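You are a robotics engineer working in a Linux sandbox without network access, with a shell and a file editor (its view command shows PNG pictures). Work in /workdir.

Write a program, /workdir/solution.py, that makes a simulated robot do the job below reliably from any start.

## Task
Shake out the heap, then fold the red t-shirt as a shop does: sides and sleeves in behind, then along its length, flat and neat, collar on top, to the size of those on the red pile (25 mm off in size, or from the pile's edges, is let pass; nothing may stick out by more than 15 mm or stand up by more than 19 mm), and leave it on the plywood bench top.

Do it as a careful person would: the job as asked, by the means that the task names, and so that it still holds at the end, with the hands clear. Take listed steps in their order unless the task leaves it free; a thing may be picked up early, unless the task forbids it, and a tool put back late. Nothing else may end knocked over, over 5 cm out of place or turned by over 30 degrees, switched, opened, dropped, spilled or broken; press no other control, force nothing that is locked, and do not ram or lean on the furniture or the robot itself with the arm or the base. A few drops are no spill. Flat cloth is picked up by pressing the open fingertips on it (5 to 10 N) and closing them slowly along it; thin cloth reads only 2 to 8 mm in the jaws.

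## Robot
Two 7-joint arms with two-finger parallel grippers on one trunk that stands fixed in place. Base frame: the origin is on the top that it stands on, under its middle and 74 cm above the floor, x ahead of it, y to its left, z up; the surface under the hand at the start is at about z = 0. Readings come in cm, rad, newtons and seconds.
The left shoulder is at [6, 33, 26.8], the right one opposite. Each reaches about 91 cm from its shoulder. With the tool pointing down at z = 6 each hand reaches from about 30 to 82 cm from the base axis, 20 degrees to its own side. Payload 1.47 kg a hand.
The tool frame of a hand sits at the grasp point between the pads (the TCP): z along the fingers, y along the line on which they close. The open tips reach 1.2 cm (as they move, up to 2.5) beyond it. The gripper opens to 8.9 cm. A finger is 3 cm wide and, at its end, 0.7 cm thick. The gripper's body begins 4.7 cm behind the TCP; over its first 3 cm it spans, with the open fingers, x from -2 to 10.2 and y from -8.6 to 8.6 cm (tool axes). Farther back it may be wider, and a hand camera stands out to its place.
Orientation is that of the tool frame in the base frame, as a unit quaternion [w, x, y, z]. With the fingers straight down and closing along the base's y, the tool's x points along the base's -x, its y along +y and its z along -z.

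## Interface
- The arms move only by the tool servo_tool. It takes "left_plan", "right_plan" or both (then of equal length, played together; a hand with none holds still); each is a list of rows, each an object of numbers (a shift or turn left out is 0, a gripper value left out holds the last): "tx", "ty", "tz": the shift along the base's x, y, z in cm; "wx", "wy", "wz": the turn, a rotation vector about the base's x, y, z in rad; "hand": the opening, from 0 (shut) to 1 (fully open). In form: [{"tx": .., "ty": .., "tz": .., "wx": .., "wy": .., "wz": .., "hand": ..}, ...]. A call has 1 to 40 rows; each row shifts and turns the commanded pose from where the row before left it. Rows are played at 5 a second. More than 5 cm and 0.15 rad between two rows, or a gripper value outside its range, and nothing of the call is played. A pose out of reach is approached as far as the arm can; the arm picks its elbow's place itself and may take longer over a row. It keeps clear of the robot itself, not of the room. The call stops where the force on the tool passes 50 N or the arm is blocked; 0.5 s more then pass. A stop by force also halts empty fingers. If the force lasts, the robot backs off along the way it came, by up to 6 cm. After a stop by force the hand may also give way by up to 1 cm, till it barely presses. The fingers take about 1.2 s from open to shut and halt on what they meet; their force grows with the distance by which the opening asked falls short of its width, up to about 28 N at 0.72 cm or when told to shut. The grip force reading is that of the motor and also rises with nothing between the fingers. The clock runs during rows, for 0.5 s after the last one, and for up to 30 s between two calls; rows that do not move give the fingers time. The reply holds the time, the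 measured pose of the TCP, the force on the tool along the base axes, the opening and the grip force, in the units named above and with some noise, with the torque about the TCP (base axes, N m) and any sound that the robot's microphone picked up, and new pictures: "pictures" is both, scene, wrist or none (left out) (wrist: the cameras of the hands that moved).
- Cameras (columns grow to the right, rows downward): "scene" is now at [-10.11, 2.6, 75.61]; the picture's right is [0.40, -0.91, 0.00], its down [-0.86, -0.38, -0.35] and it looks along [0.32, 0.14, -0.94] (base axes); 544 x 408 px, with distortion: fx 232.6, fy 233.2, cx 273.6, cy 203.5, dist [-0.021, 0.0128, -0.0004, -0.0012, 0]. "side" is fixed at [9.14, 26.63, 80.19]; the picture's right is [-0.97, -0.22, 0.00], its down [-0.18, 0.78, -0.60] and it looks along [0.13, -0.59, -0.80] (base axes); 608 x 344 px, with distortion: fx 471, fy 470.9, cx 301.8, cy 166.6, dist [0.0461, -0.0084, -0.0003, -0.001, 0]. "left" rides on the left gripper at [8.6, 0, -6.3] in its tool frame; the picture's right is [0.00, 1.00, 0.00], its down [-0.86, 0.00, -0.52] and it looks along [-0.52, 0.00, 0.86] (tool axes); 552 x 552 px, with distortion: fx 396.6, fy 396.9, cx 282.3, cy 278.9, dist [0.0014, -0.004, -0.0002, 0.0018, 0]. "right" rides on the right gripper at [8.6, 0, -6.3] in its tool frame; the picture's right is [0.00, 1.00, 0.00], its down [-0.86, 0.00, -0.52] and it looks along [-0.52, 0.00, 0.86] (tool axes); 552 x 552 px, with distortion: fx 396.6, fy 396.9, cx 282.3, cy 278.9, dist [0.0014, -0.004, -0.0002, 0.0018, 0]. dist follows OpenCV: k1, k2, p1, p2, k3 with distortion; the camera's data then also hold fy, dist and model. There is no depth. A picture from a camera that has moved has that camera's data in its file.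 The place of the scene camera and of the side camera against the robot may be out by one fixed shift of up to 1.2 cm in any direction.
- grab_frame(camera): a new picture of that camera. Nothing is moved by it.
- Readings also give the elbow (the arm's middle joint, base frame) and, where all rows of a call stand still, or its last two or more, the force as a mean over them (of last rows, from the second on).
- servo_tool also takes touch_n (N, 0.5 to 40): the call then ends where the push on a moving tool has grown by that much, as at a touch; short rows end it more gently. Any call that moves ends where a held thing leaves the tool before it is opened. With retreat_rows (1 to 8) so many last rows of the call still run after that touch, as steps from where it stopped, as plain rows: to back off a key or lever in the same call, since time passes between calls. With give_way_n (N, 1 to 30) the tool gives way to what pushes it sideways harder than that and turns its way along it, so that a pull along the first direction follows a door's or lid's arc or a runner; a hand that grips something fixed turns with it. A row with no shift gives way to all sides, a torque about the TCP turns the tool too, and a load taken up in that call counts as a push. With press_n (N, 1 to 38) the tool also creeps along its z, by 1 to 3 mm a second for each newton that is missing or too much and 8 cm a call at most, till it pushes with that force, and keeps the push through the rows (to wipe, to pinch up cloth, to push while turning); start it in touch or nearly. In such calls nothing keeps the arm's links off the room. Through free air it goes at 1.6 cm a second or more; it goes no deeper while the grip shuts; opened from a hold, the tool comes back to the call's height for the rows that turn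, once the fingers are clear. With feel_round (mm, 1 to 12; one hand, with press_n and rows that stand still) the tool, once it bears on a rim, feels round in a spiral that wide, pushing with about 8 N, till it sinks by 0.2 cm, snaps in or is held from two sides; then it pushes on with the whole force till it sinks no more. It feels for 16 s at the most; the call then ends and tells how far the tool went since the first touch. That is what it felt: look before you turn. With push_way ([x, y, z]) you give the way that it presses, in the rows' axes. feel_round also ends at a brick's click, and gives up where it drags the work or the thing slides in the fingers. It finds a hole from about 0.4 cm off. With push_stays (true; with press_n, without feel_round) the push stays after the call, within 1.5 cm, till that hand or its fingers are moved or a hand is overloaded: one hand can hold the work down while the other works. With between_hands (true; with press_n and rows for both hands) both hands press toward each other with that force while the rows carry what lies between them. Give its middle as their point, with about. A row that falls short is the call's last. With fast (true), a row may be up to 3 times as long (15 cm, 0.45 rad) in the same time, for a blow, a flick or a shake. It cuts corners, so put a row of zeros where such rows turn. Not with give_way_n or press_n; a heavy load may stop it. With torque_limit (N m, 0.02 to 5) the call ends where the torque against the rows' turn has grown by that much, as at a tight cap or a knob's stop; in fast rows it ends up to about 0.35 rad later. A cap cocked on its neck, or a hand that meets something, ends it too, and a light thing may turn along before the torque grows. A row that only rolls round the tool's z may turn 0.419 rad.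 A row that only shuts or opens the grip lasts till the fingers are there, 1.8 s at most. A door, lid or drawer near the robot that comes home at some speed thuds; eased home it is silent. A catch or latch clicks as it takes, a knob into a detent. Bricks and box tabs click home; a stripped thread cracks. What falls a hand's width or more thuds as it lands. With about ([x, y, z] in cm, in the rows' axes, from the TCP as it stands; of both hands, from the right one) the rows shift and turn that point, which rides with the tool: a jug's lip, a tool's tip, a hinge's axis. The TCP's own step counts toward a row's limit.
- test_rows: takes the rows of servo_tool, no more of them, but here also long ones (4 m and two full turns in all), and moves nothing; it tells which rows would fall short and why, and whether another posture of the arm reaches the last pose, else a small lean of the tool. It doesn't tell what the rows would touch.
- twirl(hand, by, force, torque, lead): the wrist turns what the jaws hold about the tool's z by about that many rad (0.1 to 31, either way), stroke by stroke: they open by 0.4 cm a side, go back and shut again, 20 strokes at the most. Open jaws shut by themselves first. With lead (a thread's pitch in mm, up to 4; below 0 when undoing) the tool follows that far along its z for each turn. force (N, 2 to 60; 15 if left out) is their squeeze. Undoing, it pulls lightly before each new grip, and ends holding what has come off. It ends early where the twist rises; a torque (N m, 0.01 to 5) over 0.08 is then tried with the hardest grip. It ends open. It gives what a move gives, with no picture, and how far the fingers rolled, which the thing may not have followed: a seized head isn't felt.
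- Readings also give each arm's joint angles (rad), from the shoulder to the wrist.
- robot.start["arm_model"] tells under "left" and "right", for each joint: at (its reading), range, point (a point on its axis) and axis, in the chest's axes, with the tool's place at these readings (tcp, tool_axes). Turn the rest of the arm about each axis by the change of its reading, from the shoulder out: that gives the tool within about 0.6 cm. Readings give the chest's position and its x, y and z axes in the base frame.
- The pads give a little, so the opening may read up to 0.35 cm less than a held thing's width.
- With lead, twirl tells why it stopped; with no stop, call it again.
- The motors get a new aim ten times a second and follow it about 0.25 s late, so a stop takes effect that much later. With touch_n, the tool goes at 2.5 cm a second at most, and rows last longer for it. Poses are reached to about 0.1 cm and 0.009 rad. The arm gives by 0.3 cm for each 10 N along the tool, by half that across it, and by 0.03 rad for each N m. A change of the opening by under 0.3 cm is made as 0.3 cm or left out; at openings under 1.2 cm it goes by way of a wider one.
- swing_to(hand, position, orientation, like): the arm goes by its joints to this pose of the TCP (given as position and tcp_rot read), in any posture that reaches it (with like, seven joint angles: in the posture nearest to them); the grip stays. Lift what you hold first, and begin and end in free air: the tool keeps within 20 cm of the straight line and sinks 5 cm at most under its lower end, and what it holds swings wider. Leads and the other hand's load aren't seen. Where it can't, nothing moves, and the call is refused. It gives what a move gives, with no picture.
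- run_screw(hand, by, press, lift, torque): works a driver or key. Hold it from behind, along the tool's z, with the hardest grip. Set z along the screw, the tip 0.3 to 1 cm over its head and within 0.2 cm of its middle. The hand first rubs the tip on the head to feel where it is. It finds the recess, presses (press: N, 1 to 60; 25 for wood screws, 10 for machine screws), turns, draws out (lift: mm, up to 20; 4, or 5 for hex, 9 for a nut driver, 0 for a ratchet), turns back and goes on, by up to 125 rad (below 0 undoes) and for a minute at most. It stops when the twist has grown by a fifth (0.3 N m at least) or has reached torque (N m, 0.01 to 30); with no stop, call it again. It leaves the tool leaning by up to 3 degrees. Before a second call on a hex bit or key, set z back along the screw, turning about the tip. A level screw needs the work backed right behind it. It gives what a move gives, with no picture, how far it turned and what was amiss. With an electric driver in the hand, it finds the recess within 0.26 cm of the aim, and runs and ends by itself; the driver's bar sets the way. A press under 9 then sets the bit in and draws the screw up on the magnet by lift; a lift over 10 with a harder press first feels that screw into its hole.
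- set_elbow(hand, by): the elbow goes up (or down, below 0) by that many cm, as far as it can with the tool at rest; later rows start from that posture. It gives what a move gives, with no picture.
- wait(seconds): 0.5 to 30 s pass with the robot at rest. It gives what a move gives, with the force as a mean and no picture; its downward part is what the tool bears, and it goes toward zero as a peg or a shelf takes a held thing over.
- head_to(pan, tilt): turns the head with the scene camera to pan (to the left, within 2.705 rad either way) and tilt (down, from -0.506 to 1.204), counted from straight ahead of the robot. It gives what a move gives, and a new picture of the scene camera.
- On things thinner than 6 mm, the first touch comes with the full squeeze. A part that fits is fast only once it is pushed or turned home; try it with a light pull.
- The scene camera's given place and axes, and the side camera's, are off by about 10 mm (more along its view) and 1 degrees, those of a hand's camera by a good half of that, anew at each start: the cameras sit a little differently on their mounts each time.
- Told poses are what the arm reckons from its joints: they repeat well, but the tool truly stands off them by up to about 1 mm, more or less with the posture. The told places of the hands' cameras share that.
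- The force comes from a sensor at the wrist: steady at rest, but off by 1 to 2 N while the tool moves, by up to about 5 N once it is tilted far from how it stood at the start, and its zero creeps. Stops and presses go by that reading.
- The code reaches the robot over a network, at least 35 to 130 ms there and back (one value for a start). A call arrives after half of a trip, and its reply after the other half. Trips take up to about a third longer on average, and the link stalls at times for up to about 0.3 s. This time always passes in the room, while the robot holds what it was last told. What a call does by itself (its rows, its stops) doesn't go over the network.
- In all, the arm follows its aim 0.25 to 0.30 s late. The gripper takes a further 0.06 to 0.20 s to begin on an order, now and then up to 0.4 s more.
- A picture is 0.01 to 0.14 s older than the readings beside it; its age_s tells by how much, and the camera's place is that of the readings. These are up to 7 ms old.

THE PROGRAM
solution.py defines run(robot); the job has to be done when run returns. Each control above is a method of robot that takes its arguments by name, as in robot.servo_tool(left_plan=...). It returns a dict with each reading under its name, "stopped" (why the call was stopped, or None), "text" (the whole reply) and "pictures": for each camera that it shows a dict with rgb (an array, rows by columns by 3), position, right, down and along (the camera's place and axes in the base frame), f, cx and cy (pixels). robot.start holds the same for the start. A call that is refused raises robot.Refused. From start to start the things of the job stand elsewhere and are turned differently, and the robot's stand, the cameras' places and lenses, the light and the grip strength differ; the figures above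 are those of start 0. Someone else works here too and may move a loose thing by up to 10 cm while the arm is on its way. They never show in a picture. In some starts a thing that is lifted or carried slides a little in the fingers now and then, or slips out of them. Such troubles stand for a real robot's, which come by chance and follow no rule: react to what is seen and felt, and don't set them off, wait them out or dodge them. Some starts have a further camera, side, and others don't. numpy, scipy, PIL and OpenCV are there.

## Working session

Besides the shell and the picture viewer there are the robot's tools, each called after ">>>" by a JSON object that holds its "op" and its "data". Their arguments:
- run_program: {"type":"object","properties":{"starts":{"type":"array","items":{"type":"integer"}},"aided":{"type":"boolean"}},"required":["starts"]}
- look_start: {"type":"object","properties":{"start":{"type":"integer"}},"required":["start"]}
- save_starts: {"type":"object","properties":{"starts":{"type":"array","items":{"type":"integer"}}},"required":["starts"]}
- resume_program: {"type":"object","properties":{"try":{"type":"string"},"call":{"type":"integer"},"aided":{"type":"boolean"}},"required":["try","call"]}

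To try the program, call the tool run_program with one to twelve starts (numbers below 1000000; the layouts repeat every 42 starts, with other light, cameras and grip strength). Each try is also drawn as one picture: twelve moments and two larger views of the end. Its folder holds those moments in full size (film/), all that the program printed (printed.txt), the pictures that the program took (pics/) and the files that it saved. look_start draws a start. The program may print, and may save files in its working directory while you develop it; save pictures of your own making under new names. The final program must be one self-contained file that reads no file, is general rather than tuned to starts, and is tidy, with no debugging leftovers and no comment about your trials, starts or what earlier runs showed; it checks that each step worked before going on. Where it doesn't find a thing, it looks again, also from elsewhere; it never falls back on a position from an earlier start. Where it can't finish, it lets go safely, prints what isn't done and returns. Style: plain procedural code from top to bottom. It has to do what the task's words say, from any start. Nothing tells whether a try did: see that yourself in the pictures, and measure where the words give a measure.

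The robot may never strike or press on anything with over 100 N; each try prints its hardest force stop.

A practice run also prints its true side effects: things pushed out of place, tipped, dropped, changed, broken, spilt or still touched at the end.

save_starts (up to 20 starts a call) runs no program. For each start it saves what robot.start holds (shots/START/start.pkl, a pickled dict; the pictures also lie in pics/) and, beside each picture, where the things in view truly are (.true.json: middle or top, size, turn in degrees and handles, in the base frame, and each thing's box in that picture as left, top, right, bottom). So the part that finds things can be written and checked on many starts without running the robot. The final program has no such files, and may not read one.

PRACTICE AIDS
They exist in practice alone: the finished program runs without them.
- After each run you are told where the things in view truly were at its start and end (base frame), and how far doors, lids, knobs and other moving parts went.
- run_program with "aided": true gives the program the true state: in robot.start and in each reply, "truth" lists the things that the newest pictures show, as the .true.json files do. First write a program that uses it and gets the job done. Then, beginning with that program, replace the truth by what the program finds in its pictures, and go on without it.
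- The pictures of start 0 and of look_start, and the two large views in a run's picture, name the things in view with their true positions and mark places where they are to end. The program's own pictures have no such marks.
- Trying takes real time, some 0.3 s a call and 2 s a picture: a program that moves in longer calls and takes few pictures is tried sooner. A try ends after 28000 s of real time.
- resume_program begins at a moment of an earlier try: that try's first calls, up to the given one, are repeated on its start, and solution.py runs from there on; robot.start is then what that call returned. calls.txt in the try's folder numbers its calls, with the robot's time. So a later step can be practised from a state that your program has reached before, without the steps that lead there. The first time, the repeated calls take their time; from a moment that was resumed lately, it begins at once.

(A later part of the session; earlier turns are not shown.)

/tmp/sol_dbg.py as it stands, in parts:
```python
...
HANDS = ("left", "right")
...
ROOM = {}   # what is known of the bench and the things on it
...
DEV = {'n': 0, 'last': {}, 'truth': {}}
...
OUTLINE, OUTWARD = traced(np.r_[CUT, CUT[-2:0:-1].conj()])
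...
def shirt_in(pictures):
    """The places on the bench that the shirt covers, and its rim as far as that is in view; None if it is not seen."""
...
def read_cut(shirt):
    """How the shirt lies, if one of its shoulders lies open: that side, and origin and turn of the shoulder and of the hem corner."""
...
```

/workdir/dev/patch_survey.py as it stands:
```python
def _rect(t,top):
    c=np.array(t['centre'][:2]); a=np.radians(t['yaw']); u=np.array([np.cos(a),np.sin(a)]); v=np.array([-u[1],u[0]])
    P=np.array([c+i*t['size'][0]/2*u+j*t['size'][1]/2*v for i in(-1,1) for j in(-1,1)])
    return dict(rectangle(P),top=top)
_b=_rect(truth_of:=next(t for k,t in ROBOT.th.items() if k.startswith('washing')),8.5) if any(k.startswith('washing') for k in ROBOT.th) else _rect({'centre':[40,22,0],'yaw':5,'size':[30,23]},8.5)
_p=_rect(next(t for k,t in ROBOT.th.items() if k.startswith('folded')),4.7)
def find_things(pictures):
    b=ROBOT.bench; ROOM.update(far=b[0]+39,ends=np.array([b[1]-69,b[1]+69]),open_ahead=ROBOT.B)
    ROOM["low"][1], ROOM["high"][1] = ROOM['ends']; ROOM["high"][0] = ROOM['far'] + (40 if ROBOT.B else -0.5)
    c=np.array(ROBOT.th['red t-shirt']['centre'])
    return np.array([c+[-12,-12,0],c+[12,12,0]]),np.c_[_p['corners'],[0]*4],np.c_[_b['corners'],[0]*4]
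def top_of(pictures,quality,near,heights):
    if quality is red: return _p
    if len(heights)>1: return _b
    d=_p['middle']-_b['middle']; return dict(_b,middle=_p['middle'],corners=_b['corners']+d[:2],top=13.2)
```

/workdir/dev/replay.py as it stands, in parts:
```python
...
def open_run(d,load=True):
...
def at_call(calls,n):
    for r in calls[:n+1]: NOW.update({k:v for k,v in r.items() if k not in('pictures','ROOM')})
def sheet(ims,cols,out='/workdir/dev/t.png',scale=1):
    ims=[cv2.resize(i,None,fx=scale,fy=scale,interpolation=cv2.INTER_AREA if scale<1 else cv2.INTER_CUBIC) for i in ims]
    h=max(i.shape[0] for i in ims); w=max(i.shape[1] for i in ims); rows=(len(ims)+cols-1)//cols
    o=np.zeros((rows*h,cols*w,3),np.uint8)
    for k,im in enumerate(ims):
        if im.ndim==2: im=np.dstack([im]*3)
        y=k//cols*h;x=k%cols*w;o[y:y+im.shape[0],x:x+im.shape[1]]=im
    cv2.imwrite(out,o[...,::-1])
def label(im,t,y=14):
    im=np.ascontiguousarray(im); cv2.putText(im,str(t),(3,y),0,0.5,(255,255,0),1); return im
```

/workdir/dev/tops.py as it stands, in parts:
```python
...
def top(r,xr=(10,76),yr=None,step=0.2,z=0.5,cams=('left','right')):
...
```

```bash
cd /workdir; cat dev/tops.py dev/replay.py; cat dev/patch_full.py; which gcc cc g++ clang; nproc; for r in 013_start1 014_start2; do grep '^#' runs/$r/log.txt | tail -2 | cut -c1-100; done
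```

```text
"""python3 dev/tops.py RUN 'start:call,call ...' | start:@tagpart  -> top views"""
exec(open('/workdir/dev/replay.py').read())
def top(r,xr=(10,76),yr=None,step=0.2,z=0.5,cams=('left','right')):
    ps=[p for c,p in r['pictures'].items() if c in cams]
    c=r['T']['centre'][1] if r['T'] else np.mean([p['position'][1] for p in ps])
    yr=yr or (c+42,c-42)
    pts=grid(np.arange(xr[1],xr[0],-step),np.arange(yr[0],yr[1],-step),z)
    L=np.array([np.dstack([sample(p,p['rgb'][...,k].astype(np.float32),pts) for k in range(3)]) for p in ps])
    d=np.array([np.linalg.norm(pts-np.array(p['position']),axis=-1) for p in ps])+1e3*np.isnan(L[...,0])
    im=np.nan_to_num(np.take_along_axis(L,d.argmin(0)[None,...,None],0)[0]); im=np.ascontiguousarray((255*(im/255)**0.7).astype(np.uint8))
    if r['T']:
        for nm,q in zip(['H0','H1','S1','S0','N'],r['T']['own_corners']+[r['T']['neck']]):
            u=(int((yr[0]-q[1])/step),int((xr[1]-q[0])/step)); cv2.circle(im,u,2,(0,255,255),-1); cv2.putText(im,nm,(u[0]+3,u[1]),0,0.35,(0,255,255),1)
    return im
if __name__=='__main__':
    run_=sys.argv[1]; ims=[]
    for a in sys.argv[2].split():
        s,w=a.split(':'); calls=open_run(f'{run_}_start{s}')
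        ns=[r['n'] for r in calls if w[1:] in r['tag'] and ('left' in r['pictures'] or 'right' in r['pictures'])] if w[0]=='@' else [int(x) for x in w.split(',')]
        if w[0]=='@': ns=ns[int(os.environ.get('SKIP',0)):]
        for n in ns:
            r=calls[n]; at_call(calls,n)
            if os.environ.get('CAM'): ims+=[label(r['pictures'][c]['rgb'],f'{s} #{n} {c} {r["tag"]}') for c in os.environ['CAM'].split(',') if c in r['pictures']]
            else: ims.append(label(top(r,step=float(os.environ.get('STEP',0.2))),f'{s} #{n} {r["tag"]}'))
    sheet(ims,int(os.environ.get('COLS',4)),scale=float(os.environ.get('SC',1)))
"""load pictures of a run as the program sees them: calls = open_run('009_start1'); calls[n]['pictures'][cam]"""
import json,re,ast,cv2,numpy as np,pickle,os,glob,sys
os.makedirs('/tmp/mock',exist_ok=True); _src=open('/workdir/solution.py').read(); os.chdir('/tmp/mock')
exec(_src)
log=print
def open_run(d,load=True):
    d=d if d.startswith('/') else '/workdir/runs/'+d
    calls=[]
    with open(d+'/calls.pkl','rb') as f:
        while True:
            try: calls.append(pickle.load(f))
            except Exception: break
    files={c:sorted(glob.glob(d+f'/pics/*_{c}.png')) for c in ('left','right','scene','side')}
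    cur={}
    for r in calls:
        cur=dict(cur,**{k:v for k,v in r.items() if k not in('pictures','ROOM')})
        r['T']=next((t for t in r.get('truth',[]) if t['name']=='red t-shirt'),None)
        for c,p in r['pictures'].items():
            f=files[c].pop(0) if files[c] else None
            p.update(name=c,readings=cur,file=f,n=r['n'])
            if load and f: p['rgb']=cv2.imread(f)[...,::-1].copy()
    NOW.update(calls[0]); ROOM.clear(); ROOM.update([r['ROOM'] for r in calls if r['ROOM'] is not None][-1])
    return calls
def at_call(calls,n):
    for r in calls[:n+1]: NOW.update({k:v for k,v in r.items() if k not in('pictures','ROOM')})
def sheet(ims,cols,out='/workdir/dev/t.png',scale=1):
    ims=[cv2.resize(i,None,fx=scale,fy=scale,interpolation=cv2.INTER_AREA if scale<1 else cv2.INTER_CUBIC) for i in ims]
    h=max(i.shape[0] for i in ims); w=max(i.shape[1] for i in ims); rows=(len(ims)+cols-1)//cols
    o=np.zeros((rows*h,cols*w,3),np.uint8)
    for k,im in enumerate(ims):
        if im.ndim==2: im=np.dstack([im]*3)
        y=k//cols*h;x=k%cols*w;o[y:y+im.shape[0],x:x+im.shape[1]]=im
    cv2.imwrite(out,o[...,::-1])
def label(im,t,y=14):
    im=np.ascontiguousarray(im); cv2.putText(im,str(t),(3,y),0,0.5,(255,255,0),1); return im
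exec(open('/workdir/dev/patch_survey.py').read())
_S={'last':'heap','n':0}
def find_basket(robot,near):
    look_closely(robot,near,near[2]); return near,_b['axis']
_full=np.r_[CUT, CUT[-2:0:-1].conj()]
def _shape():
    w,m,f=ROOM['way'],ROOM['middle'],ROOM['side_fold']
    c=sys._getframe(3)
    if c.f_code.co_name=='take_lowest':
        t=c.f_locals['travel']; d=t/abs(t); n=c.f_locals['start']+4*d
        return [n,n+25*d+12j*d,n+25*d-12j*d]
    if _S['last']=='heap':
        h=flat(np.array(ROBOT.th['red t-shirt']['centre'])); return h+12*np.exp(1j*np.arange(0,6.2,.7))
    if _S['last']=='shaken':
        # diagonal hold: the shirt lies turned by ~35 degrees
        ww=w if _S['n']>int(os.environ.get('WRONG',0)) else -w
        t=1j*ww*np.exp(1j*ww*np.radians(-20)); P=43+1j*np.clip(0.0, *ROOM["free"] + [38, -38])+(_full-35)*t
        return np.minimum(P.real,60)+1j*P.imag
    P=f-14.2+1j*m+(_full-34.3)*1j*w
    if _S['last']=='turned': return np.minimum(P.real,f)+1j*P.imag
    if _S['last']=='strip': return np.clip(P.real,f-28.5,f)+1j*P.imag
    y=ROOM['last_fold']; return [f+1j*y,f-28.5+1j*y,f-28.5+1j*(y-37*w),f+1j*(y-37*w)]
def merged(pictures,quality,points):
    P=(np.array(_shape())-flat(points[0,0]))*4
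    m=np.zeros(points.shape[:2],np.uint8); cv2.fillPoly(m,[np.round(np.c_[P.imag,P.real]).astype(np.int32)],1)
    return m.astype(float)
def seam_depth(shirt,origin,turn,side,seams):
    if seams is SLEEVE_SEAM: return 8.0 if _S['last'] in ('shaken','turned') else 0.0
    return 4.0 if _S['last']=='shaken' else 0.0
def _wrap(f,tag):
    def g(*a):
        r=f(*a); _S['last']=tag; _S['n']+=1; log('== done',tag); return r
    return g
shake_out=_wrap(shake_out,'shaken'); turn_over=_wrap(turn_over,'turned'); fold_near_side=_wrap(fold_near_side,'strip'); fold_length=_wrap(fold_length,'package')
def true_front_up(): return None
def log_grip(h): pass
_st=M.servo_tool
def _servo(s,**k):
    if k.get('touch_n')==3.0:
        L=75 if sys._getframe(4).f_code.co_name=='shake_out' else 65
        n=max(1,int(L-np.linalg.norm(tips('left')-tips('right'))))
        for h in HANDS: k[h+'_plan']=k[h+'_plan'][:n]
    if k.get('touch_n')==7.0:
        for h in HANDS:
            if h+'_plan' in k: k[h+'_plan']=k[h+'_plan'][:5]
    r=_st(s,**k)
    r['pictures']={h:{'rgb':None,'position':tips(h)} for h in HANDS if h+'_plan' in k} if k.get('pictures') in('wrist','both') else {}
    r.pop('truth',None)
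    return r
M.servo_tool=_servo
for h in HANDS: ROBOT.r[h+'_grasp_force']=0
_lc=look_closely
def look_closely(*a):
    r=_lc(*a)
    for h in HANDS: ROBOT.r[h+'_grasp_force']=NOW[h+'_grasp_force']=0
    return r
_lr=look_round
def look_round(*a):
    r=_lr(*a)
    for h in HANDS: ROBOT.r[h+'_grasp_force']=NOW[h+'_grasp_force']=0
    return r
2which: no gcc in (/usr/local/sbin:/usr/local/bin:/usr/sbin:/usr/bin:/sbin:/bin)
which: no cc in (/usr/local/sbin:/usr/local/bin:/usr/sbin:/usr/bin:/sbin:/bin)
which: no g++ in (/usr/local/sbin:/usr/local/bin:/usr/sbin:/usr/bin:/sbin:/bin)
which: no clang in (/usr/local/sbin:/usr/local/bin:/usr/sbin:/usr/bin:/sbin:/bin)
grep: runs/013_start1/log.txt: No such file or directory
grep: runs/014_start2/log.txt: No such file or directory
```

```bash
cd /workdir; grep -E '^#(5[4-9]|[6-9][0-9]) |^    [TB]|^  [a-z]' runs/015_start0/log.txt | tail -75 | cut -c1-210
```

```text
#62 [ 3010 cpu 11.6] 211.1 10rows pinch<turn_over   
#63 [ 3074 cpu 11.7] 214.8 6rows pinch<turn_over   
    T [[29.7, -45.4, 0.2], [58.3, -43.0, 0.8], [44.5, 11.4, 1.1], [31.9, 9.6, 0.1]] neck [48.8, 22.6, 0.2] open 0.72 top 2.2 
#64 [ 3258 cpu 12.5] 221.6 25rows lay<turn_over  WARN {'r basket/9': 1.2, 'r short': 3.8} 
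    T [[59.3, -45.1, 0.4], [26.5, -44.3, 0.2], [30.1, 9.1, 0.1], [46.1, 9.5, 0.7]] neck [48.2, 22.6, 0.2] open 0.75 top 3.7 
#65 [ 3289 cpu 12.5] 223.0 set_elbow look_down<find_shirt   
#66 [ 3316 cpu 12.6] 227.1 13rows look_down<find_shirt   
    T [[59.1, -45.0, 0.7], [26.5, -44.3, 0.2], [30.1, 9.1, 0.1], [46.1, 9.3, 0.7]] neck [48.3, 22.3, 0.2] open 0.77 top 2.3 
  cuts [(108, 5.7), (54, 0.1)]
  cut 1 (47-43.6j) 88.7 hem 1.0 (-1.9+22j) 3.4 neck 0.0 true front False
  far edge 59 -17.3 -15.8 crooked 0.7
#67 [ 3324 cpu 12.7] 232.7 swing_to swing<pinch<fold_near_side   
#68 [ 3344 cpu 12.8] 236.6 12rows pinch<fold_near_side  WARN {'r basket/9': 1.3} 
#69 [ 3459 cpu 12.9] 243.3 6rows pinch<fold_near_side  WARN {'r basket/9': 1.2} 
    T [[59.2, -45.0, 0.7], [29.0, -44.4, 0.8], [30.9, 9.0, 0.1], [46.1, 9.2, 0.7]] neck [48.3, 22.3, 0.2] open 0.73 top 2.8 
  flaps {'left': np.float64(9.23419624342958), 'right': np.float64(6.405081751683959)} sleeve 59.0 43.0
#70 [ 3520 cpu 13.2] 245.9 5rows fold_near_side   
    T [[59.2, -45.1, 0.7], [33.2, -44.8, 5.9], [33.2, 10.1, 1.8], [46.1, 9.2, 0.7]] neck [48.3, 22.3, 0.2] open 0.64 top 10.5 
#71 [ 3557 cpu 13.2] 247.4 4rows fold_near_side   
    T [[59.2, -45.1, 0.7], [41.5, -45.2, 1.0], [38.5, 10.2, 1.5], [46.1, 9.2, 0.7]] neck [48.4, 22.3, 0.2] open 0.55 top 3.8 
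#72 [ 3592 cpu 13.3] 250.7 12rows look_down<find_shirt   
    T [[59.2, -45.1, 0.7], [43.1, -44.8, 1.6], [38.5, 10.2, 1.6], [46.1, 9.2, 0.6]] neck [48.4, 22.4, 0.2] open 0.56 top 3.0 
#73 [ 3606 cpu 13.4] 253.8 11rows pinch<fold_length   
#74 [ 3707 cpu 13.5] 258.9 6rows pinch<fold_length   
    T [[59.2, -45.1, 0.7], [43.1, -44.8, 1.6], [38.5, 10.0, 1.6], [46.3, 8.9, 0.5]] neck [50.1, 19.9, 1.0] open 0.53 top 3.5 
  strip 71.0 30.8 arm 29.4 drag 7.9 rise 0.0
#75 [ 3782 cpu 14.1] 262.2 7rows fold_length   
    T [[61.1, -37.3, 0.7], [44.9, -37.7, 1.6], [40.3, 7.6, 2.8], [46.3, 14.2, 2.6]] neck [50.0, 16.7, 9.8] open 0.46 top 12.9 
#76 [ 3826 cpu 14.1] 264.4 7rows fold_length   
    T [[61.1, -37.3, 0.7], [44.9, -37.7, 1.6], [40.0, -8.0, 0.9], [47.8, -12.8, 1.8]] neck [50.5, -13.3, 10.5] open 0.34 top 12.5 
#77 [ 3867 cpu 14.1] 266.3 6rows fold_length   
    T [[61.2, -40.0, 0.8], [45.1, -40.0, 1.6], [40.5, -21.9, 0.9], [47.4, -26.4, 0.7]] neck [50.7, -31.9, 3.5] open 0.28 top 5.2 
#78 [ 3897 cpu 14.2] 267.8 set_elbow look_down<find_shirt   
#79 [ 3950 cpu 14.3] 272.7 17rows look_down<find_shirt   
    T [[60.8, -41.5, 0.7], [44.8, -40.6, 1.6], [40.8, -22.4, 0.9], [47.6, -27.3, 0.7]] neck [50.3, -34.1, 2.0] open 0.28 top 6.3 
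  package {'middle': array([ 51.8, -24.8,   0. ]), 'axis': array([0., 1., 0.]), 'length': np.float64(33.9), 'width': np.float64(31.3)}
#80 [ 3955 cpu 14.4] 275.1 4rows look_closely   
    T [[60.8, -41.5, 0.7], [44.8, -40.6, 1.6], [40.8, -22.4, 0.9], [47.6, -27.3, 0.7]] neck [50.3, -34.1, 2.0] open 0.28 top 6.3 
#81 [ 3958 cpu 14.4] 276.5 set_elbow look_closely   
#82 [ 3962 cpu 14.4] 278.8 4rows look_closely   
    T [[60.8, -41.5, 0.7], [44.8, -40.6, 1.6], [40.8, -22.4, 0.9], [47.6, -27.3, 0.7]] neck [50.3, -34.1, 2.0] open 0.28 top 6.3 
#83 [ 3968 cpu 14.5] 281.3 5rows look_closely<find_basket<move_basket   
    T [[60.8, -41.5, 0.7], [44.8, -40.6, 1.6], [40.8, -22.4, 0.9], [47.6, -27.3, 0.7]] neck [50.3, -34.1, 2.0] open 0.28 top 6.3 
#84 [ 3972 cpu 14.5] 282.9 4rows look_closely<find_basket<move_basket   
    T [[60.8, -41.5, 0.7], [44.8, -40.6, 1.6], [40.8, -22.4, 0.9], [47.6, -27.3, 0.7]] neck [50.3, -34.1, 2.0] open 0.28 top 6.3 
  basket at 0.31 [ 19.1 -65.2   7.3] -29.0 [18.3, -63.2, 9.0]
#85 [ 3976 cpu 14.8] 286.0 4rows move_basket   
#86 [ 3980 cpu 14.8] 287.3 3rows look_closely<find_basket<move_basket   
    T [[60.8, -41.5, 0.7], [44.8, -40.6, 1.6], [40.8, -22.4, 0.9], [47.6, -27.3, 0.7]] neck [50.3, -34.1, 2.0] open 0.28 top 6.3 
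#87 [ 3983 cpu 14.8] 288.8 4rows look_closely<find_basket<move_basket   
    T [[60.8, -41.5, 0.7], [44.8, -40.6, 1.6], [40.8, -22.4, 0.9], [47.6, -27.3, 0.7]] neck [50.3, -34.1, 2.0] open 0.28 top 6.3 
  basket at 0.39 [ 17.7 -63.4   7.3] -29.0 [18.3, -63.2, 9.0]
  basket choices [65.2, 63.5, 90.7, 90.2, 32.3, 32.0, 6.7, 0.3] heights [7.3 9.6 9.6 9.6 9.6 9.6 9.6 9.6 9.6 9.6 9.6 9.6 9.6 9.6 6.4 6.  6.  6.  6.  6.  6.  2.8 2.5 2.5 2.5]
#88 [ 3986 cpu 15.1] 290.5 4rows carry_basket<move_basket   
#89 [ 3989 cpu 15.1] 292.0 4rows carry_basket<move_basket   
#90 [ 3994 cpu 15.1] 295.0 12rows carry_basket<move_basket   
#91 [ 3997 cpu 15.1] 296.9 1rows carry_basket<move_basket   
#92 [ 4053 cpu 15.3] 301.2 24rows carry_basket<move_basket stopped in row 18 (right hand): the held thing left the tool; the commanded pose is now the measured one  
#93 [ 4074 cpu 15.3] 303.6 6rows move_basket   
#94 [ 4078 cpu 15.4] 305.1 4rows look_closely<find_basket<move_basket   
    T [[60.9, -3.5, 1.1], [45.6, 4.9, 1.5], [46.2, 17.6, 1.1], [51.0, 10.6, 2.4]] neck [52.3, 6.1, 3.5] open 0.24 top 6.4 
#95 [ 4082 cpu 15.4] 306.7 4rows look_closely<find_basket<move_basket   
    T [[60.9, -3.5, 1.1], [45.6, 4.9, 1.5], [46.2, 17.6, 1.1], [51.0, 10.6, 2.4]] neck [52.3, 6.1, 3.5] open 0.24 top 6.4 
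    B [51.2, -11.4, 4.3] 151.0 tilt 0
  basket at 0.88 [ 51.1 -11.8   0. ] -29.0 [51.2, -11.4, 4.3]
  basket choices [6.8, 0.1, 6.9, 0.5, 33.6, 33.5, 0.5, 0.3] heights [0.  6.  6.  6.  6.  6.  6.  3.3 2.5 2.5 2.5]
#96 [ 4086 cpu 15.6] 309.4 5rows carry_basket<move_basket   
#97 [ 4090 cpu 15.7] 311.6 4rows carry_basket<move_basket   
#98 [ 4098 cpu 15.7] 314.7 12rows carry_basket<move_basket   
#99 [ 4121 cpu 15.7] 316.6 1rows carry_basket<move_basket   
  set down at [46.6 27.3  0.7]
    T [[59.8, -5.8, 0.2], [45.3, 1.2, 0.9], [45.8, 17.7, 0.7], [50.4, 10.5, 0.9]] neck [51.1, 5.8, 2.8] open 0.26 top 5.7 
    B [46.1, 27.1, 5.7] 150.0 tilt 4
    T [[59.8, -5.8, 0.2], [45.3, 1.2, 0.9], [45.8, 17.7, 0.7], [50.4, 10.5, 0.9]] neck [51.1, 5.8, 2.8] open 0.26 top 5.7 
  basket at 0.92 [46.3 27.4  0.7] -29.0 [46.1, 27.1, 5.7]
```

```bash
cd /workdir; export OPENBLAS_NUM_THREADS=1; ls runs/013_start1 runs/014_start2 | head -20; SKIP=1 COLS=5 STEP=0.25 python3 dev/tops.py 015 '0:@look_down 17:@look_down' ; cp dev/t.png dev/t_a.png; grep -E '^#6[2-3]|^#5[6-9]' -A3 runs/015_start0/log.txt | grep -E '^#|^    [lr]' | cut -c1-150; grep -E 'pinch<turn_over' -A2 runs/015_start17/log.txt | cut -c1-150
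```

```text
runs/013_start1:
calls.txt
film
film.png
pics
printed.txt
solution.py

runs/014_start2:
calls.txt
film
film.png
pics
printed.txt
solution.py
#56 [ 2504 cpu 10.2] 179.8 13rows look_down<find_shirt   
    l [34.1, 5.97, 57.94] F [0.2, 0.0, -0.3] w 3.48/0.1 q [0.1, -0.3, 0.6, 1.3, -0.1, 1.8, 0.7] el [2, 30, 56] off 5 tilt 20
    r [34.35, -24.66, 58.0] F [-0.1, 0.6, -0.3] w 3.48/0.1 q [0.1, -0.5, 0.2, 1.6, -0.1, 1.8, 0.5] el [-5, -33, 54] off 6 tilt 20
#57 [ 2527 cpu 10.4] 183.4 10rows pinch<turn_over   
    l [39.64, 24.22, 3.39] F [-0.3, -0.1, -0.2] w 4.49/0.0 q [-0.1, 0.0, 0.3, 2.7, 0.5, 0.5, 1.1] el [12, 32, 56] off 0 tilt 13
    r [27.53, -35.53, 3.65] F [0.5, -0.5, -0.4] w 4.49/0.1 q [0.2, -0.2, -0.1, 2.9, -0.5, 0.8, -0.5] el [6, -34, 57] off 0 tilt 26
#58 [ 2639 cpu 10.5] 190.1 6rows pinch<turn_over   
    l [42.03, 23.74, 2.9] F [0.62, -0.16, 6.13] w 0.36/7.4 q [-0.1, 0.1, 0.3, 2.6, 0.4, 0.5, 1.1] el [15, 32, 55] off 1 tilt 13
    r [29.82, -36.09, 3.07] F [-0.84, -0.74, 6.73] w 0.31/27.9 q [0.2, -0.1, -0.1, 2.8, -0.5, 0.8, -0.5] el [8, -33, 56] off 0 tilt 26
#59 [ 2761 cpu 10.6] 196.8 2rows pinch<turn_over   
#60 [ 2949 cpu 11.4] 203.3 25rows lay<turn_over   
    l [63.15, 19.72, 3.71] F [-0.4, 0.0, 1.4] w 0.41/6.9 q [-0.0, 0.7, 0.4, 1.6, -0.6, 1.0, 2.2] el [29, 32, 45] off 5 tilt 13
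    r [63.34, -43.33, 3.75] F [-0.7, 0.1, 0.1] w 0.31/27.6 q [0.2, 0.7, -0.5, 1.7, 0.7, 1.0, -2.2] el [29, -32, 45] off 7 tilt 13
#62 [ 3010 cpu 11.6] 211.1 10rows pinch<turn_over   
    l [32.13, 20.74, 3.45] F [-0.1, 0.4, -0.3] w 4.49/0.0 q [0.3, -0.1, 0.3, 2.8, -0.3, 0.6, -0.8] el [8, 31, 56] off 1 tilt 13
    r [31.97, -43.03, 3.67] F [0.4, 0.0, -0.5] w 4.51/0.1 q [0.5, -0.2, -0.7, 2.9, -1.1, 0.7, -0.7] el [6, -37, 56] off 4 tilt 26
#63 [ 3074 cpu 11.7] 214.8 6rows pinch<turn_over   
    l [34.68, 20.52, 2.93] F [0.91, 0.8, 8.01] w 0.19/28.2 q [0.2, -0.0, 0.2, 2.7, -0.4, 0.6, -0.8] el [11, 31, 56] off 0 tilt 13
    r [34.34, -42.95, 3.07] F [-0.23, 0.27, 7.33] w 0.31/27.7 q [0.5, -0.1, -0.7, 2.8, -1.1, 0.6, -0.8] el [9, -35, 56] off 2 tilt 26
#38 [ 1452 cpu 6.3] 114.2 10rows pinch<turn_over   
    l [39.41, 21.46, 3.52] F [0.0, -0.1, -0.1] w 4.55/0.1 q [0.4, 0.1, 0.0, 2.5, -0.3, 0.7, -0.6] el [14, 30, 55] off 0 tilt 13
    r [61.27, -31.56, 3.28] F [-0.2, 0.0, 0.6] w 4.55/0.0 q [-0.1, 0.6, 0.2, 1.9, -0.1, 0.7, 1.3] el [26, -35, 49] off 2 tilt 0
#39 [ 1596 cpu 6.4] 120.5 4rows pinch<turn_over   
    l [39.56, 21.36, 2.96] F [0.23, -0.22, 6.21] w 0.43/21.7 q [0.4, 0.1, 0.0, 2.5, -0.3, 0.6, -0.6] el [14, 30, 55] off 0 tilt 13
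    r [61.39, -31.52, 3.0] F [-1.2, -0.17, 6.74] w 0.61/9.9 q [-0.1, 0.6, 0.2, 1.9, -0.1, 0.7, 1.3] el [26, -35, 49] off 2 tilt 0
--
#45 [ 1934 cpu 8.0] 140.9 9rows pinch<turn_over   
    l [40.01, 25.55, 3.31] F [0.4, 0.0, 0.2] w 4.47/0.1 q [0.1, 0.1, 0.1, 2.5, -0.0, 0.7, -0.0] el [15, 32, 55] off 1 tilt 13
    r [30.99, -29.43, 3.42] F [-0.4, 0.2, 0.4] w 4.52/0.1 q [0.1, -0.1, 0.0, 2.8, 0.0, 0.7, 0.1] el [7, -33, 57] off 0 tilt 13
#46 [ 2063 cpu 8.1] 147.6 6rows pinch<turn_over   
    l [39.82, 23.2, 2.92] F [0.31, -1.09, 6.85] w 0.41/8.0 q [0.1, 0.2, 0.2, 2.5, -0.0, 0.7, 0.0] el [16, 31, 55] off 1 tilt 13
    r [31.24, -27.18, 2.93] F [0.21, 0.76, 6.04] w 0.52/3.3 q [0.1, -0.1, 0.1, 2.8, 0.1, 0.6, 0.1] el [8, -32, 56] off 0 tilt 13
--
#47 [ 2170 cpu 8.1] 154.3 2rows pinch<turn_over   
    l [39.86, 23.2, 2.96] F [0.29, -0.6, 2.46] w 0.52/3.0 q [0.1, 0.2, 0.2, 2.5, -0.0, 0.7, 0.0] el [16, 31, 55] off 1 tilt 12
    r [31.29, -27.16, 2.98] F [-0.22, 0.55, 1.67] w 0.41/21.8 q [0.1, -0.1, 0.1, 2.8, 0.1, 0.6, 0.1] el [8, -32, 56] off 0 tilt 12
--
#50 [ 2348 cpu 9.2] 167.8 10rows pinch<turn_over   
    l [40.04, 23.21, 3.39] F [0.4, 0.0, 0.3] w 4.52/0.0 q [0.2, 0.2, 0.0, 2.5, 0.1, 0.7, 0.2] el [16, 31, 55] off 0 tilt 13
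    r [37.5, -31.75, 3.41] F [-0.5, 0.4, 0.4] w 4.47/0.1 q [0.1, 0.1, -0.0, 2.6, 0.0, 0.7, 0.0] el [13, -33, 56] off 0 tilt 13
#51 [ 2425 cpu 9.2] 171.4 6rows pinch<turn_over   
    l [40.24, 20.88, 2.92] F [0.41, -0.55, 7.84] w 0.41/21.7 q [0.2, 0.2, 0.1, 2.4, 0.1, 0.7, 0.2] el [16, 30, 55] off 0 tilt 13
    r [37.76, -29.43, 2.87] F [-0.23, 0.98, 7.09] w 0.35/21.9 q [0.1, 0.1, -0.0, 2.6, 0.0, 0.7, 0.1] el [13, -32, 56] off 0 tilt 13
```

View /workdir/dev/t_a.png

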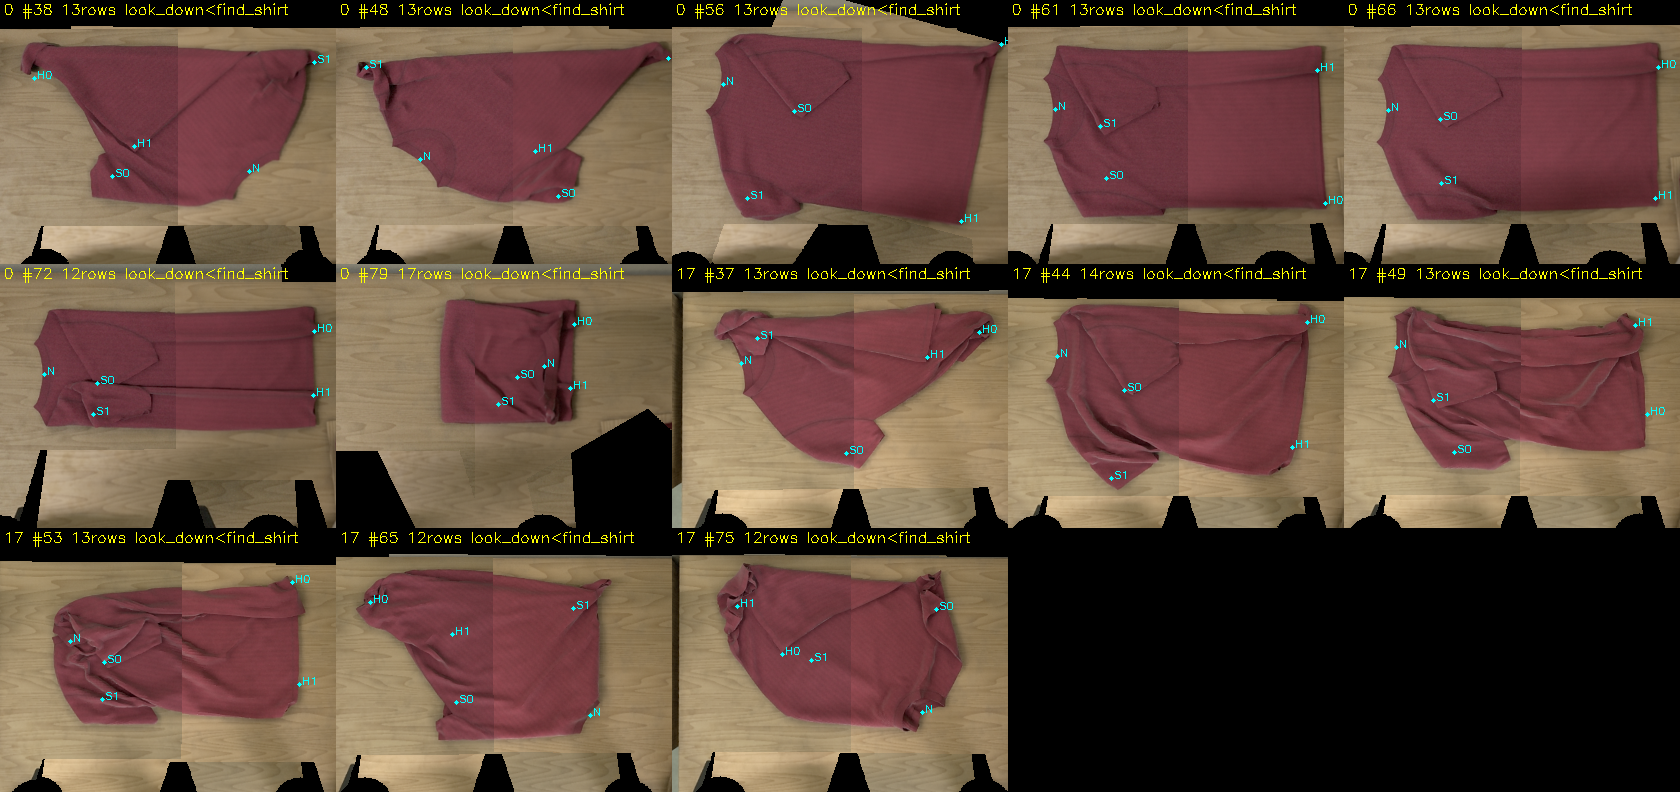

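```bash
cd /workdir; export OPENBLAS_NUM_THREADS=1; cat > dev/cuts.py <<'EOF'
"""python3 dev/cuts.py RUN 'starts' -> top views of every look with the fitted outline"""
exec(open('/workdir/dev/tops.py').read().split("if __name__")[0])
ims=[]; step=float(os.environ.get('STEP',0.28))
for s in sys.argv[2].split():
    run_=sys.argv[1]
    if ':' in s: run_,s=s.split(':')
    calls=open_run(f'{run_}_start{s}')
    ns=[r['n'] for r in calls if 'look_down' in r['tag'] and ('left' in r['pictures'] or 'right' in r['pictures'])][int(os.environ.get('SKIP',1)):][:int(os.environ.get('MOST',9))]
    for n in ns:
        r=calls[n]; at_call(calls,n); ROOM.update(r['ROOM'])
        if r['T']: DEV['truth']['red t-shirt']=r['T']
        ps=[p for c,p in r['pictures'].items() if c in HANDS]
        sh=shirt_in(ps)
        if not sh: continue
        print('==',s,n)
        c=sh['places'].mean().imag; im=top(r,step=step,yr=(c+45,c-45))
        cut=read_cut(sh)
        def px(z): return int((c+45-z.imag)/step),int((76-z.real)/step)
        if cut:
            o,t=cut['upper']
            for z in o+t*OUTLINE[::2]: cv2.circle(im,px(z),1,(0,255,0),-1)
            for z in cut.get('shoulders',[]): cv2.circle(im,px(z),4,(255,255,255),1)
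        ims.append(label(im,f'{s} #{n} '+(str(cut.get('note','')) if cut else '')))
sheet(ims,int(os.environ.get('COLS',6)))
EOF
MOST=2 python3 dev/cuts.py 015 '0 1 2 5 6 11 15 17 19 21 23 39' 2>&1 | cut -c1-150
```

```text
== 0 38
  cuts [(93, 4.1), (83, 0.0), (59, 0.0)]
  cut 1 (82.1+26.1j) -138.3 hem 0.0 (1.6+22.5j) -0.6 neck 0.0 true front True
== 0 48
  cuts [(96, 3.0), (84, 0.0), (63, 0.0), (63, 0.3)]
  cut 1 (86.4-20.5j) 138.6 hem 0.61 (5.7+28.3j) -10.5 neck 0.7 true front False
== 1 38
  cuts [(108, 6.3), (91, 1.3), (67, 0.0), (59, 0.0)]
  cut -1 (87.7+20.1j) -140.4 hem 0.7 (8.2-31.3j) 18.7 neck 0.0 true front True
== 1 49
  cuts []
== 2 39
  cuts [(86, 8.0), (56, 0.0), (51, 0.0)]
  cut 1 (81.2-29.5j) 119.2 hem 0.71 (1.5+21.3j) 20.3 neck 0.8 true front False
== 2 46
  cuts [(44, 0.0), (43, 0.0), (38, 0.0)]
== 5 27
  cuts [(26, 0.0), (25, 0.0), (23, 0.0)]
== 5 41
  cuts [(64, 1.0), (44, 0.1), (40, 0.0), (40, 0.0)]
== 6 37
  cuts [(49, 0.2)]
== 6 49
  cuts [(79, 5.3), (50, 0.2), (49, 0.0), (43, 0.0)]
  cut 1 (42.3-64.9j) 80.3 hem 0.84 (2.1+21.7j) 9.2 neck 0.0 true front False
== 11 37
  cuts [(82, 8.9), (56, 0.3)]
  cut 1 (80.4-31.6j) 110.2 hem 0.66 (1.8+22.8j) -0.1 neck 0.0 true front False
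== 11 48
  cuts [(44, 0.0), (34, 0.0)]
== 15 38
  cuts [(110, 5.5), (98, 2.8), (67, 0.8), (63, 0.0)]
  cut -1 (83.9+24j) -134.3 hem 0.61 (4.4-25.5j) 2.7 neck 0.0 true front True
== 15 48
  cuts []
== 17 37
  cuts [(87, 9.4), (59, 0.0), (56, 0.0), (45, 1.0)]
  cut 1 (73.5-34.2j) 109.1 hem 0.65 (3.1+13.1j) 21.6 neck 3.0 true front False
== 17 44
  cuts [(68, 1.0), (55, 0.0), (50, 0.0)]
  cut 1 (48.1-38.2j) 82.4 hem 0.87 (3.4+25.4j) 3.5 neck 0.0 true front False
== 19 36
  cuts [(78, 0.0), (56, 0.5)]
  cut 1 (83.3+20.4j) -141.3 hem 0.0 (1.2+22.9j) -0.4 neck 0.0 true front True
== 19 43
  cuts [(85, 6.4), (58, 2.0), (49, 0.0), (34, 0.0)]
  cut -1 (83.1+35.3j) -117.4 hem 0.66 (1.5-24.4j) -4.9 neck 0.0 true front True
== 21 37
  cuts [(111, 7.3), (102, 3.9), (67, 0.0), (67, 0.4)]
  cut -1 (87.6+23.2j) -142.0 hem 0.68 (9.9-27.6j) 8.1 neck 0.0 true front True
== 21 47
  cuts [(51, 0.0), (49, 0.0), (48, 0.0)]
== 23 27
  cuts [(26, 0.0), (22, 0.0)]
== 23 30
  cuts [(26, 0.0), (24, 0.3), (23, 0.7)]
== 39 38
  cuts [(86, 3.3), (58, 0.0), (49, 0.0), (48, 0.0)]
  cut 1 (79.5-4.5j) -135.8 hem 0.0 (1.4+22.7j) -0.5 neck 0.0 true front True
== 39 40
  cuts [(83, 2.4), (50, 0.0)]
  cut 1 (79.3-4.5j) -135.9 hem 0.0 (1.4+22.7j) -0.4 neck 0.0 true front True
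```

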